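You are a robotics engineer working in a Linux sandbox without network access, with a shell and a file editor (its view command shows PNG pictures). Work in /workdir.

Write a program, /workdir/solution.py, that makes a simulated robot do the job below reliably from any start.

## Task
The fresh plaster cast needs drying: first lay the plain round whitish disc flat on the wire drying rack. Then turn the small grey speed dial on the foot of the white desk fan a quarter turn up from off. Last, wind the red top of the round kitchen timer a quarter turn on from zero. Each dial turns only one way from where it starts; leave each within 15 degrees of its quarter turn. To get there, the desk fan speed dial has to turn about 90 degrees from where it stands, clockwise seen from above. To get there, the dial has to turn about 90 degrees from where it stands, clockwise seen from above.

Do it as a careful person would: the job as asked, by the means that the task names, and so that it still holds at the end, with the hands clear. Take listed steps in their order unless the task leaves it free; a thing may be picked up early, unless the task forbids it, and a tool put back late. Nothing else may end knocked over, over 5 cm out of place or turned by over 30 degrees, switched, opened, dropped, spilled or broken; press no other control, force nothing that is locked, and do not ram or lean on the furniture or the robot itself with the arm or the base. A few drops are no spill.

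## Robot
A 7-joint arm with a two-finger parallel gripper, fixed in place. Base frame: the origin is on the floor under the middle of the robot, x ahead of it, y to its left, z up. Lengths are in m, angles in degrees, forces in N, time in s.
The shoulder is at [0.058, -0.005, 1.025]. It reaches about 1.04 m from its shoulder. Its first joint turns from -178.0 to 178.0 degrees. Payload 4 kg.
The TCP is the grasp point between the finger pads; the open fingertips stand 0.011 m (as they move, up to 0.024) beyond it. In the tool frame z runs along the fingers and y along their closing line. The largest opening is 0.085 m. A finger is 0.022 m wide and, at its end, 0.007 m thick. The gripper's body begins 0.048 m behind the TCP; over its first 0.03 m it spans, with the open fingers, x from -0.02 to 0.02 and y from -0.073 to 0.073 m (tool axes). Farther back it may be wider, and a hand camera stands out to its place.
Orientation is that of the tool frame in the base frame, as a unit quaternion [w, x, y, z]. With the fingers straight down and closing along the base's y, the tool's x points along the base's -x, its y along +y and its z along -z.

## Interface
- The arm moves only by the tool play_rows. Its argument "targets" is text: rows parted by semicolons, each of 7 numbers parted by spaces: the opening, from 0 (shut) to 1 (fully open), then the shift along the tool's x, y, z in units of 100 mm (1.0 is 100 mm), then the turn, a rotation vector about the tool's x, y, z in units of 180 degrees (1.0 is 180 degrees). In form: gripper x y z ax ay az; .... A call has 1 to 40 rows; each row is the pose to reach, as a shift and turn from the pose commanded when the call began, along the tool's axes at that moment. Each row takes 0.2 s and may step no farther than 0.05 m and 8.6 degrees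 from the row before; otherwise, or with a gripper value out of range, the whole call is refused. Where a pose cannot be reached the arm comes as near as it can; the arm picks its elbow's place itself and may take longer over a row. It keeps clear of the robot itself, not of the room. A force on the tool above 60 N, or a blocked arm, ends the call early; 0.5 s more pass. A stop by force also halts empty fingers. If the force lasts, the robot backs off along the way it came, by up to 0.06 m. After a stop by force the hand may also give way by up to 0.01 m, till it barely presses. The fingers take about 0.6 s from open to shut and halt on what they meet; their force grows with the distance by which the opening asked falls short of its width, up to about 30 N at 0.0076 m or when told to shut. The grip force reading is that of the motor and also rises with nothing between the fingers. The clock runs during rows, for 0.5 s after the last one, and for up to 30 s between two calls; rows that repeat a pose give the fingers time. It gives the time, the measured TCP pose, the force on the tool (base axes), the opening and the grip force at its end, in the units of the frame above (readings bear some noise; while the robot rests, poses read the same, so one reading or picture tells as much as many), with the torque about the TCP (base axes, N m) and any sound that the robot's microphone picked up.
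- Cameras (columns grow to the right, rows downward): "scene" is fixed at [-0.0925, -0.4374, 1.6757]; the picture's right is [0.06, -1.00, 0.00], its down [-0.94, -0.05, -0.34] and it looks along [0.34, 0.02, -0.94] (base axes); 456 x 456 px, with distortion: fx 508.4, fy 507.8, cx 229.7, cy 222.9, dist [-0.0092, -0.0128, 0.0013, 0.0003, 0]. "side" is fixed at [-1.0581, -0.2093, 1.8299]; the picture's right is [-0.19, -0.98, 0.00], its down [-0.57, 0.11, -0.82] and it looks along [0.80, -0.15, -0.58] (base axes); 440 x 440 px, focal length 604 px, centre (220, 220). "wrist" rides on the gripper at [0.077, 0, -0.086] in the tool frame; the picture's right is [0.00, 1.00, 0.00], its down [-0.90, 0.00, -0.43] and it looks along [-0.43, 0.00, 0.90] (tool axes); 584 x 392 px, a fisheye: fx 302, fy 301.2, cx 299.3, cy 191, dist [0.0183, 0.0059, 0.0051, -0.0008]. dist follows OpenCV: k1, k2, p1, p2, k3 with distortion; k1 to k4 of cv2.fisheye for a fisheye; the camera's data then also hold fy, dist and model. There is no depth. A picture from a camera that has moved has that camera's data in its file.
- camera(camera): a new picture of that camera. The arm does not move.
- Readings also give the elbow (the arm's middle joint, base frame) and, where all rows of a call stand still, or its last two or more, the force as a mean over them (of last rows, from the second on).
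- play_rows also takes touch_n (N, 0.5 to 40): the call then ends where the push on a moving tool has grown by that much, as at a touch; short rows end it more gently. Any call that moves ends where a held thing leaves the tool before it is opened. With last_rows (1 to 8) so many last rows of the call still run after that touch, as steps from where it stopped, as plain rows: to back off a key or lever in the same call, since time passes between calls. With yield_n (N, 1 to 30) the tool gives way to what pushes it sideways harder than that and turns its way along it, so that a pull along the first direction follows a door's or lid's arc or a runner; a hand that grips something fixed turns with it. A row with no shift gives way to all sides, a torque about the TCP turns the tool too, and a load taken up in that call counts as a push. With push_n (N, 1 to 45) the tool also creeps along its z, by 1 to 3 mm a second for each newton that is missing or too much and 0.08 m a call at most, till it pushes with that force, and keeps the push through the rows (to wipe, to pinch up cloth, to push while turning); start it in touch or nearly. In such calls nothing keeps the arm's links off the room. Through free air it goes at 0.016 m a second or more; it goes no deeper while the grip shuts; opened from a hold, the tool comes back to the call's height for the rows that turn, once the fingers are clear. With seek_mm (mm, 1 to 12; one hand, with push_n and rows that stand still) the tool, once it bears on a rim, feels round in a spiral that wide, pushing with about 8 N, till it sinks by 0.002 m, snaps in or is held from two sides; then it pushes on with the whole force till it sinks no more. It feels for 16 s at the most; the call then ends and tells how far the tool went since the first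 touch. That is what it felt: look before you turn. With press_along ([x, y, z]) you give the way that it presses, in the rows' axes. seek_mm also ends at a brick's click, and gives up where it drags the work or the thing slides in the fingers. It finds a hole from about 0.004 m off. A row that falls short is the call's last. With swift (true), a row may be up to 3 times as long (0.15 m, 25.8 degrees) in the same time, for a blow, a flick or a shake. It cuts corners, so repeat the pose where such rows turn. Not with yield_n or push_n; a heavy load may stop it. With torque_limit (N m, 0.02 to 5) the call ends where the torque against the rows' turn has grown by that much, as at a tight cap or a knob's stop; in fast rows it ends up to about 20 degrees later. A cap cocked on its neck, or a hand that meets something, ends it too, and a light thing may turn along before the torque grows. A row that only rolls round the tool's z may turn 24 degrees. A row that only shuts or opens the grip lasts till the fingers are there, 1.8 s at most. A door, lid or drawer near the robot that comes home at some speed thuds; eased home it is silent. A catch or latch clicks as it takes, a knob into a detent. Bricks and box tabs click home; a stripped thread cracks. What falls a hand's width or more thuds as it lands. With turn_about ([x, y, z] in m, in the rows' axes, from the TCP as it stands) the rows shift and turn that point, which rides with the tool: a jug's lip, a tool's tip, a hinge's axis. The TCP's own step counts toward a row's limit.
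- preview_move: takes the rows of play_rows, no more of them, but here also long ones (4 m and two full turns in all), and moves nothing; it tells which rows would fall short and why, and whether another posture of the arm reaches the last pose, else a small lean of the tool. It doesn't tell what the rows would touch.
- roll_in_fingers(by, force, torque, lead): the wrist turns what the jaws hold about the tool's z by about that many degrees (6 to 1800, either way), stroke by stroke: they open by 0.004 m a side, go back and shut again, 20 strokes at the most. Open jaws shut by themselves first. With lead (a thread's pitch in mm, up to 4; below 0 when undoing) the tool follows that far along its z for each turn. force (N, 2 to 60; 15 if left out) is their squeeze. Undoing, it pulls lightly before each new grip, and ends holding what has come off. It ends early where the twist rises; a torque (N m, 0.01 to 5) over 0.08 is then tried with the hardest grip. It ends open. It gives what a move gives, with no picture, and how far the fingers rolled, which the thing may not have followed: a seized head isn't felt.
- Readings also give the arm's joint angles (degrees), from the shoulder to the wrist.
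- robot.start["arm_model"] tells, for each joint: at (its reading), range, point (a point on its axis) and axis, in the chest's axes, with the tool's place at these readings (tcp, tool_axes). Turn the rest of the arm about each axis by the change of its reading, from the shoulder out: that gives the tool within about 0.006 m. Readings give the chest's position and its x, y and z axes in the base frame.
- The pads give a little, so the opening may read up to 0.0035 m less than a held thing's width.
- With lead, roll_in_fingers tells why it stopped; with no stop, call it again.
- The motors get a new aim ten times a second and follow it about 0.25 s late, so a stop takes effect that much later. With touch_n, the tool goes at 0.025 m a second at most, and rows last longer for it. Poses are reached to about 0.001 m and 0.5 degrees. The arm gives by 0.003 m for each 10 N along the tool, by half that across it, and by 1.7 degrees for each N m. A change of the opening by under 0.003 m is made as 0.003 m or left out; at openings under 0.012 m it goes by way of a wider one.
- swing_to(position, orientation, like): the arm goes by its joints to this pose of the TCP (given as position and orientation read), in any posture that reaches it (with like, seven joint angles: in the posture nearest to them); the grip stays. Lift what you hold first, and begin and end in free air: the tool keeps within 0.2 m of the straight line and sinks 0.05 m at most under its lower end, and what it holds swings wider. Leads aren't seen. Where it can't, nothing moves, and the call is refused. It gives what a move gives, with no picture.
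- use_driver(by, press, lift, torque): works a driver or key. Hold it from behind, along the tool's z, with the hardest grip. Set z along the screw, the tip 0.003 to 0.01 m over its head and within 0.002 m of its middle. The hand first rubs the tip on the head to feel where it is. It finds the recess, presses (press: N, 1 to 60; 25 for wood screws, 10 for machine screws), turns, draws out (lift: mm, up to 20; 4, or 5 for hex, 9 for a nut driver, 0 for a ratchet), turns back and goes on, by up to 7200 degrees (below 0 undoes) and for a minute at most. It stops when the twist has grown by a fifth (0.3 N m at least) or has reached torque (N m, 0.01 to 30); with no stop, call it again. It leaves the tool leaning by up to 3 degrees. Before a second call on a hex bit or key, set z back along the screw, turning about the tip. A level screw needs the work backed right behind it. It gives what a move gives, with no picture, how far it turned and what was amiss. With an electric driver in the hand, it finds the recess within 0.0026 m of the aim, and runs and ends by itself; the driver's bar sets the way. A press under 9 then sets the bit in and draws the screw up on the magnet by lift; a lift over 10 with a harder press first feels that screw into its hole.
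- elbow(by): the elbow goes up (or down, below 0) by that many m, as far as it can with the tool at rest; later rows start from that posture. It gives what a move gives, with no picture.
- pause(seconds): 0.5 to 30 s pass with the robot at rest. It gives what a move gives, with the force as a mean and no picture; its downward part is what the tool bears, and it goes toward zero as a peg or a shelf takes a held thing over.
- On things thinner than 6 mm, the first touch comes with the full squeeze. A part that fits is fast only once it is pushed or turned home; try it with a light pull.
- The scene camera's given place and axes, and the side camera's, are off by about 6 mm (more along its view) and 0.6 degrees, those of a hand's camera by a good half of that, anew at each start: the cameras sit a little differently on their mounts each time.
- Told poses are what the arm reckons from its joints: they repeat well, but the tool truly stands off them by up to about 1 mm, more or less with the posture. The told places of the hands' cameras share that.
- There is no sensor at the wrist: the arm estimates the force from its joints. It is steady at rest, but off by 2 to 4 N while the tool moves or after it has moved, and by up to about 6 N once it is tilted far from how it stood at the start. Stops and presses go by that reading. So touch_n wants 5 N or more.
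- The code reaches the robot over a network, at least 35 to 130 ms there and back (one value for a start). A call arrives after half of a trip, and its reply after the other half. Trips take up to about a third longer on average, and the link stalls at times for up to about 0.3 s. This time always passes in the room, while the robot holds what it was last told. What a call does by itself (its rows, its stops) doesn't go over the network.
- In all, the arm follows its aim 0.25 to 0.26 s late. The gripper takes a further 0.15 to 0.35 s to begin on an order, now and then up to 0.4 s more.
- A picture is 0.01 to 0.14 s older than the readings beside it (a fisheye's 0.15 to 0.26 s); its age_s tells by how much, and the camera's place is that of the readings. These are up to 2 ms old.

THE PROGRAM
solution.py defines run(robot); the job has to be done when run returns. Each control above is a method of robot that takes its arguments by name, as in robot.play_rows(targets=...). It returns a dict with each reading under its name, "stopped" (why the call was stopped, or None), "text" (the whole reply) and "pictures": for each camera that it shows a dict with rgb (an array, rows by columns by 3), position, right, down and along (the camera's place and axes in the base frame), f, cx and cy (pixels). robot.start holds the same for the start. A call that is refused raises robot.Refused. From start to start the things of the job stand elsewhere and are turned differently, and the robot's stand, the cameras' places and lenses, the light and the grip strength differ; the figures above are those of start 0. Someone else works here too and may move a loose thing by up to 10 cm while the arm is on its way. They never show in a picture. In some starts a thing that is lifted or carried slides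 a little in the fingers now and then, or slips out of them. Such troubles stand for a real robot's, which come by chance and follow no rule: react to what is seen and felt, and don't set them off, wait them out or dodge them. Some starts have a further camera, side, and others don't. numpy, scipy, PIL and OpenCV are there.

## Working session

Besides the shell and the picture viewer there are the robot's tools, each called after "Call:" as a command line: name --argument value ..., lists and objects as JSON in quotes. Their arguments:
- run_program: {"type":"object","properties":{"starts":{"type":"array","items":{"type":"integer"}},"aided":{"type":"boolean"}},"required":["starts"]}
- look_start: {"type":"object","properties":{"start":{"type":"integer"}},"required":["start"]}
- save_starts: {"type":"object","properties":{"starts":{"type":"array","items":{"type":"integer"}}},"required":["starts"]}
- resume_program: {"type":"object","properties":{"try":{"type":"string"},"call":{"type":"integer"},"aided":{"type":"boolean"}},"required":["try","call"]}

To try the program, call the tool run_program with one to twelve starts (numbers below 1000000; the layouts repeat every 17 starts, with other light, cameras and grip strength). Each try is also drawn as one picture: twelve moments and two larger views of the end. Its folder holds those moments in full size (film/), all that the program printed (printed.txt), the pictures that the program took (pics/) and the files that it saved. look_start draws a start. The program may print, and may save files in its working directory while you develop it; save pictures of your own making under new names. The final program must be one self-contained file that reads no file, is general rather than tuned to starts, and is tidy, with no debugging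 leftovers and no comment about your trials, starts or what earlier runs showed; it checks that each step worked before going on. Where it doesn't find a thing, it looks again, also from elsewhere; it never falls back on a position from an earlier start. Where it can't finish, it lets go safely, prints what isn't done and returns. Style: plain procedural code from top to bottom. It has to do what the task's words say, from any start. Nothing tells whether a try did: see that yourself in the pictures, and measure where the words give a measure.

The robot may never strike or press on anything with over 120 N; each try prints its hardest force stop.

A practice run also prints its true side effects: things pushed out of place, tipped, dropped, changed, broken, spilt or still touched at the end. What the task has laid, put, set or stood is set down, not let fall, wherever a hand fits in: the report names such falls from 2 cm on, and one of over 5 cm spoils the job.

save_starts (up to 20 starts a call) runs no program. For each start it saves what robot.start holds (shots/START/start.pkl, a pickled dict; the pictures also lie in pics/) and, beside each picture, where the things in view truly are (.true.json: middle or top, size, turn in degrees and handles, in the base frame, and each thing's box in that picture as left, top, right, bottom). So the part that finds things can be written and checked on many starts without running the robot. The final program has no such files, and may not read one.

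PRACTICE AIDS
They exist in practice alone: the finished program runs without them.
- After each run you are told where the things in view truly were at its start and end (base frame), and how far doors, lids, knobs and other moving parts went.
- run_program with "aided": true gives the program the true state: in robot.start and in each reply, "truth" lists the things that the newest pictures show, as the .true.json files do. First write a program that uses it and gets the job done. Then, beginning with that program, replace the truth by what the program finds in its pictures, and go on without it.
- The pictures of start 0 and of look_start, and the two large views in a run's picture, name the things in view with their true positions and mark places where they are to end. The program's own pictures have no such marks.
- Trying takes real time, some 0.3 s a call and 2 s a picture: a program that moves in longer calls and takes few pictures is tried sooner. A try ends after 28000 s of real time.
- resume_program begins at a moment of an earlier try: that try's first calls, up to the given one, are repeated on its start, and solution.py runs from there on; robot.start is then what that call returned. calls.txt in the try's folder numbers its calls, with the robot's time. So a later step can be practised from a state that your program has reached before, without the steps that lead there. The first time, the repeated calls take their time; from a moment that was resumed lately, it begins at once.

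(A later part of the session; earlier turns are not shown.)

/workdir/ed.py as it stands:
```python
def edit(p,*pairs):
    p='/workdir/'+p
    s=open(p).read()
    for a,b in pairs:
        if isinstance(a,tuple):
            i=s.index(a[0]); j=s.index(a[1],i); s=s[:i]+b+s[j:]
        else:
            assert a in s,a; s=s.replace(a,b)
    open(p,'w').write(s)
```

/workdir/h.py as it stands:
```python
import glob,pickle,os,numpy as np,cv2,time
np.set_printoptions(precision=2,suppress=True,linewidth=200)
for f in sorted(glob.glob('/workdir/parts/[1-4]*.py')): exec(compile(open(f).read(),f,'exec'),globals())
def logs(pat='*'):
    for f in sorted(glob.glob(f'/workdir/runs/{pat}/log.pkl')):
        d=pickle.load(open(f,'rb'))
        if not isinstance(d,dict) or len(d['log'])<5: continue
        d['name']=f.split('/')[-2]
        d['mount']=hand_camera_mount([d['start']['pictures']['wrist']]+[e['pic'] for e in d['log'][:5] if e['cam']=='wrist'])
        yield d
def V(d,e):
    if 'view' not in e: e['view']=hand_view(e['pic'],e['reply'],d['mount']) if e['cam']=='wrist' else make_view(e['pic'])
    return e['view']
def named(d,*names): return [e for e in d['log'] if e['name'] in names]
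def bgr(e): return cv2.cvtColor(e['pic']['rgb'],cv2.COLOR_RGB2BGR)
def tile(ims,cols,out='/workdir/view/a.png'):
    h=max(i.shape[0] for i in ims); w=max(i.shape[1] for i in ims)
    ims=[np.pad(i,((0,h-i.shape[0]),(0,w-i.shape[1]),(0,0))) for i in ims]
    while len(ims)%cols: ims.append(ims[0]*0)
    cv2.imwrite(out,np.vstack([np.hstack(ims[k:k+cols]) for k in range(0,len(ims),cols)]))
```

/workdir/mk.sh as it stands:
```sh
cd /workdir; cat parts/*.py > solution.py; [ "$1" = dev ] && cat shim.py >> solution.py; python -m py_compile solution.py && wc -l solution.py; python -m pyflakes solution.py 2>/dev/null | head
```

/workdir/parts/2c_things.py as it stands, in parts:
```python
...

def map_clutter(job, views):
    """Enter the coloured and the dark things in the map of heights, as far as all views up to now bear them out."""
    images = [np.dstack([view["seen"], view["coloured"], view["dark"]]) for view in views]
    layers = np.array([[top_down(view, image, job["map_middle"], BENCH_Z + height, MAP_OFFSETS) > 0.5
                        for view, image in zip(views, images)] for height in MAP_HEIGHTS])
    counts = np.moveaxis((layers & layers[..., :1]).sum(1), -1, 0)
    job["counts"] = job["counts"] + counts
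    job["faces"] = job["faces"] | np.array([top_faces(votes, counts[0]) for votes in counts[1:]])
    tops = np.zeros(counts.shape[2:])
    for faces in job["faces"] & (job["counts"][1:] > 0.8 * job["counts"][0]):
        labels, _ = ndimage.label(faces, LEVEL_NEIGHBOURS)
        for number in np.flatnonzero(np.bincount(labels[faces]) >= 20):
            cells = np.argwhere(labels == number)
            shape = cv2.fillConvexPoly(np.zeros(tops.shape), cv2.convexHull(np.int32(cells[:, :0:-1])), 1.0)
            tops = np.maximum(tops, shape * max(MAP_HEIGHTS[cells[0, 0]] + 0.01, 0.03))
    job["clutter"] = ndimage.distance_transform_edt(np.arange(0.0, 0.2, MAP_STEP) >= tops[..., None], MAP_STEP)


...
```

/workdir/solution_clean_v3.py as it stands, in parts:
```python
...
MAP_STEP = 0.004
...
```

View /workdir/runs/033_start2020/film.png

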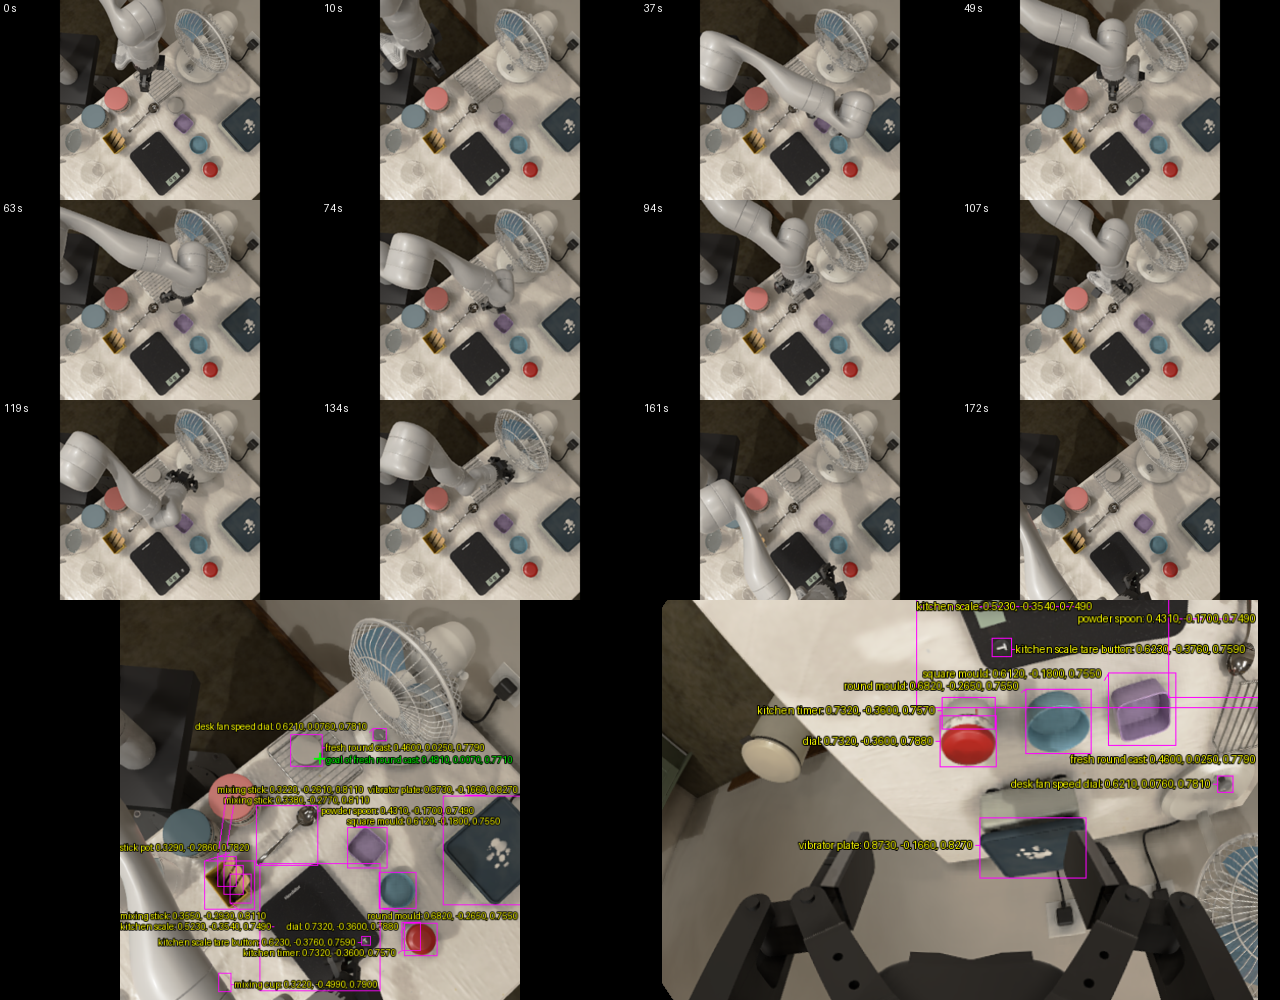

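```bash
cd /workdir && python - <<'EOF'
from ed import edit
edit('parts/2c_things.py',
('''    counts = np.moveaxis((layers & layers[..., :1]).sum(1), -1, 0)
''','''    counts = np.moveaxis((layers & layers[..., :1]).sum(1, dtype=np.int16), -1, 0)
'''),
('''    job["clutter"] = ndimage.distance_transform_edt(np.arange(0.0, 0.2, MAP_STEP) >= tops[..., None], MAP_STEP)
''','''    job["clutter"] = distances_from(tops)
'''),
('''def map_clutter(job, views):
''','''def distances_from(tops):
    """For a stack of cells over each place, the distance from the nearest cell under these heights."""
    heights = np.arange(0.0, 0.2, MAP_STEP)
    distances = np.ones(tops.shape + heights.shape, np.float32)
    for top in np.unique(tops[tops > 0]):
        beside = ndimage.distance_transform_edt(tops < top, MAP_STEP)
        above = np.maximum(heights - heights[heights < top][-1], 0)
        distances = np.minimum(distances, np.hypot(np.float32(beside)[..., None], np.float32(above)))
    return distances


def map_clutter(job, views):
'''))
EOF
awk 'length>120' parts/*.py; python t_mem.py; python - <<'EOF'
import h,importlib.util,numpy as np
from h import *
sp=importlib.util.spec_from_file_location('old','solution_clean_v3.py'); old=importlib.util.module_from_spec(sp); sp.loader.exec_module(old)
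for d in logs('032*'):
    a={'map_middle':d['maps'][0][1],'counts':0,'faces':False}; b=dict(a); out=[]
    for n,_,_ in d['maps']:
        vs=[V(d,e) for e in d['log'][n-3:n]]; map_clutter(a,vs); old.map_clutter(b,vs); out.append(float(np.abs(a['clutter']-b['clutter']).max()))
    print(d['name'],max(out),a['counts'].dtype)
EOF
```

```text
base 92
loaded 216
views            peak     38 MB    0.1s rss 216
spot_fan         peak     48 MB    0.4s rss 228
find cast        peak     41 MB    0.4s rss 228
find_cast        peak     40 MB    2.0s rss 228
find_rack        peak     39 MB    3.4s rss 230
map              peak     89 MB    0.5s rss 266
map              peak     89 MB    0.5s rss 287
{'clutter': (9.68, dtype('float32')), 'counts': (9.2928, dtype('int16')), 'faces': (3.0976, dtype('bool'))}
cast route       peak     13 MB    0.8s rss 287
timer route      peak     83 MB    3.8s rss 297
fan route        peak     28 MB    1.1s rss 297
032_start2009 3.085061539565004e-08 int16
032_start204 5.880996556406615e-08 int16
032_start207 5.865200214394406e-08 int16
032_start209 3.085061539565004e-08 int16
032_start218 5.917372603025939e-08 int16
```

```bash
cd /workdir && sh mk.sh && cp solution.py solution_clean_v4.py && md5sum solution.py && python - <<'EOF'
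import glob,cv2
from h import tile
ims=[]
for s in (2013,2018):
    fs=sorted(glob.glob(f'/workdir/runs/033_start{s}/pics/*wrist.png'))[3:]
    for f in fs:
        im=cv2.resize(cv2.imread(f),None,fx=.29,fy=.29,interpolation=cv2.INTER_AREA); cv2.putText(im,f'{s%100} '+f.split('/')[-1][:3],(3,12),0,.4,(0,255,255),1); ims.append(im)
    while len(ims)%8: ims.append(ims[0]*0)
tile(ims,8)
EOF
```

```text
1202 solution.py
caf1e9c54d7c66f1f2530c57470b73bc  solution.py
```

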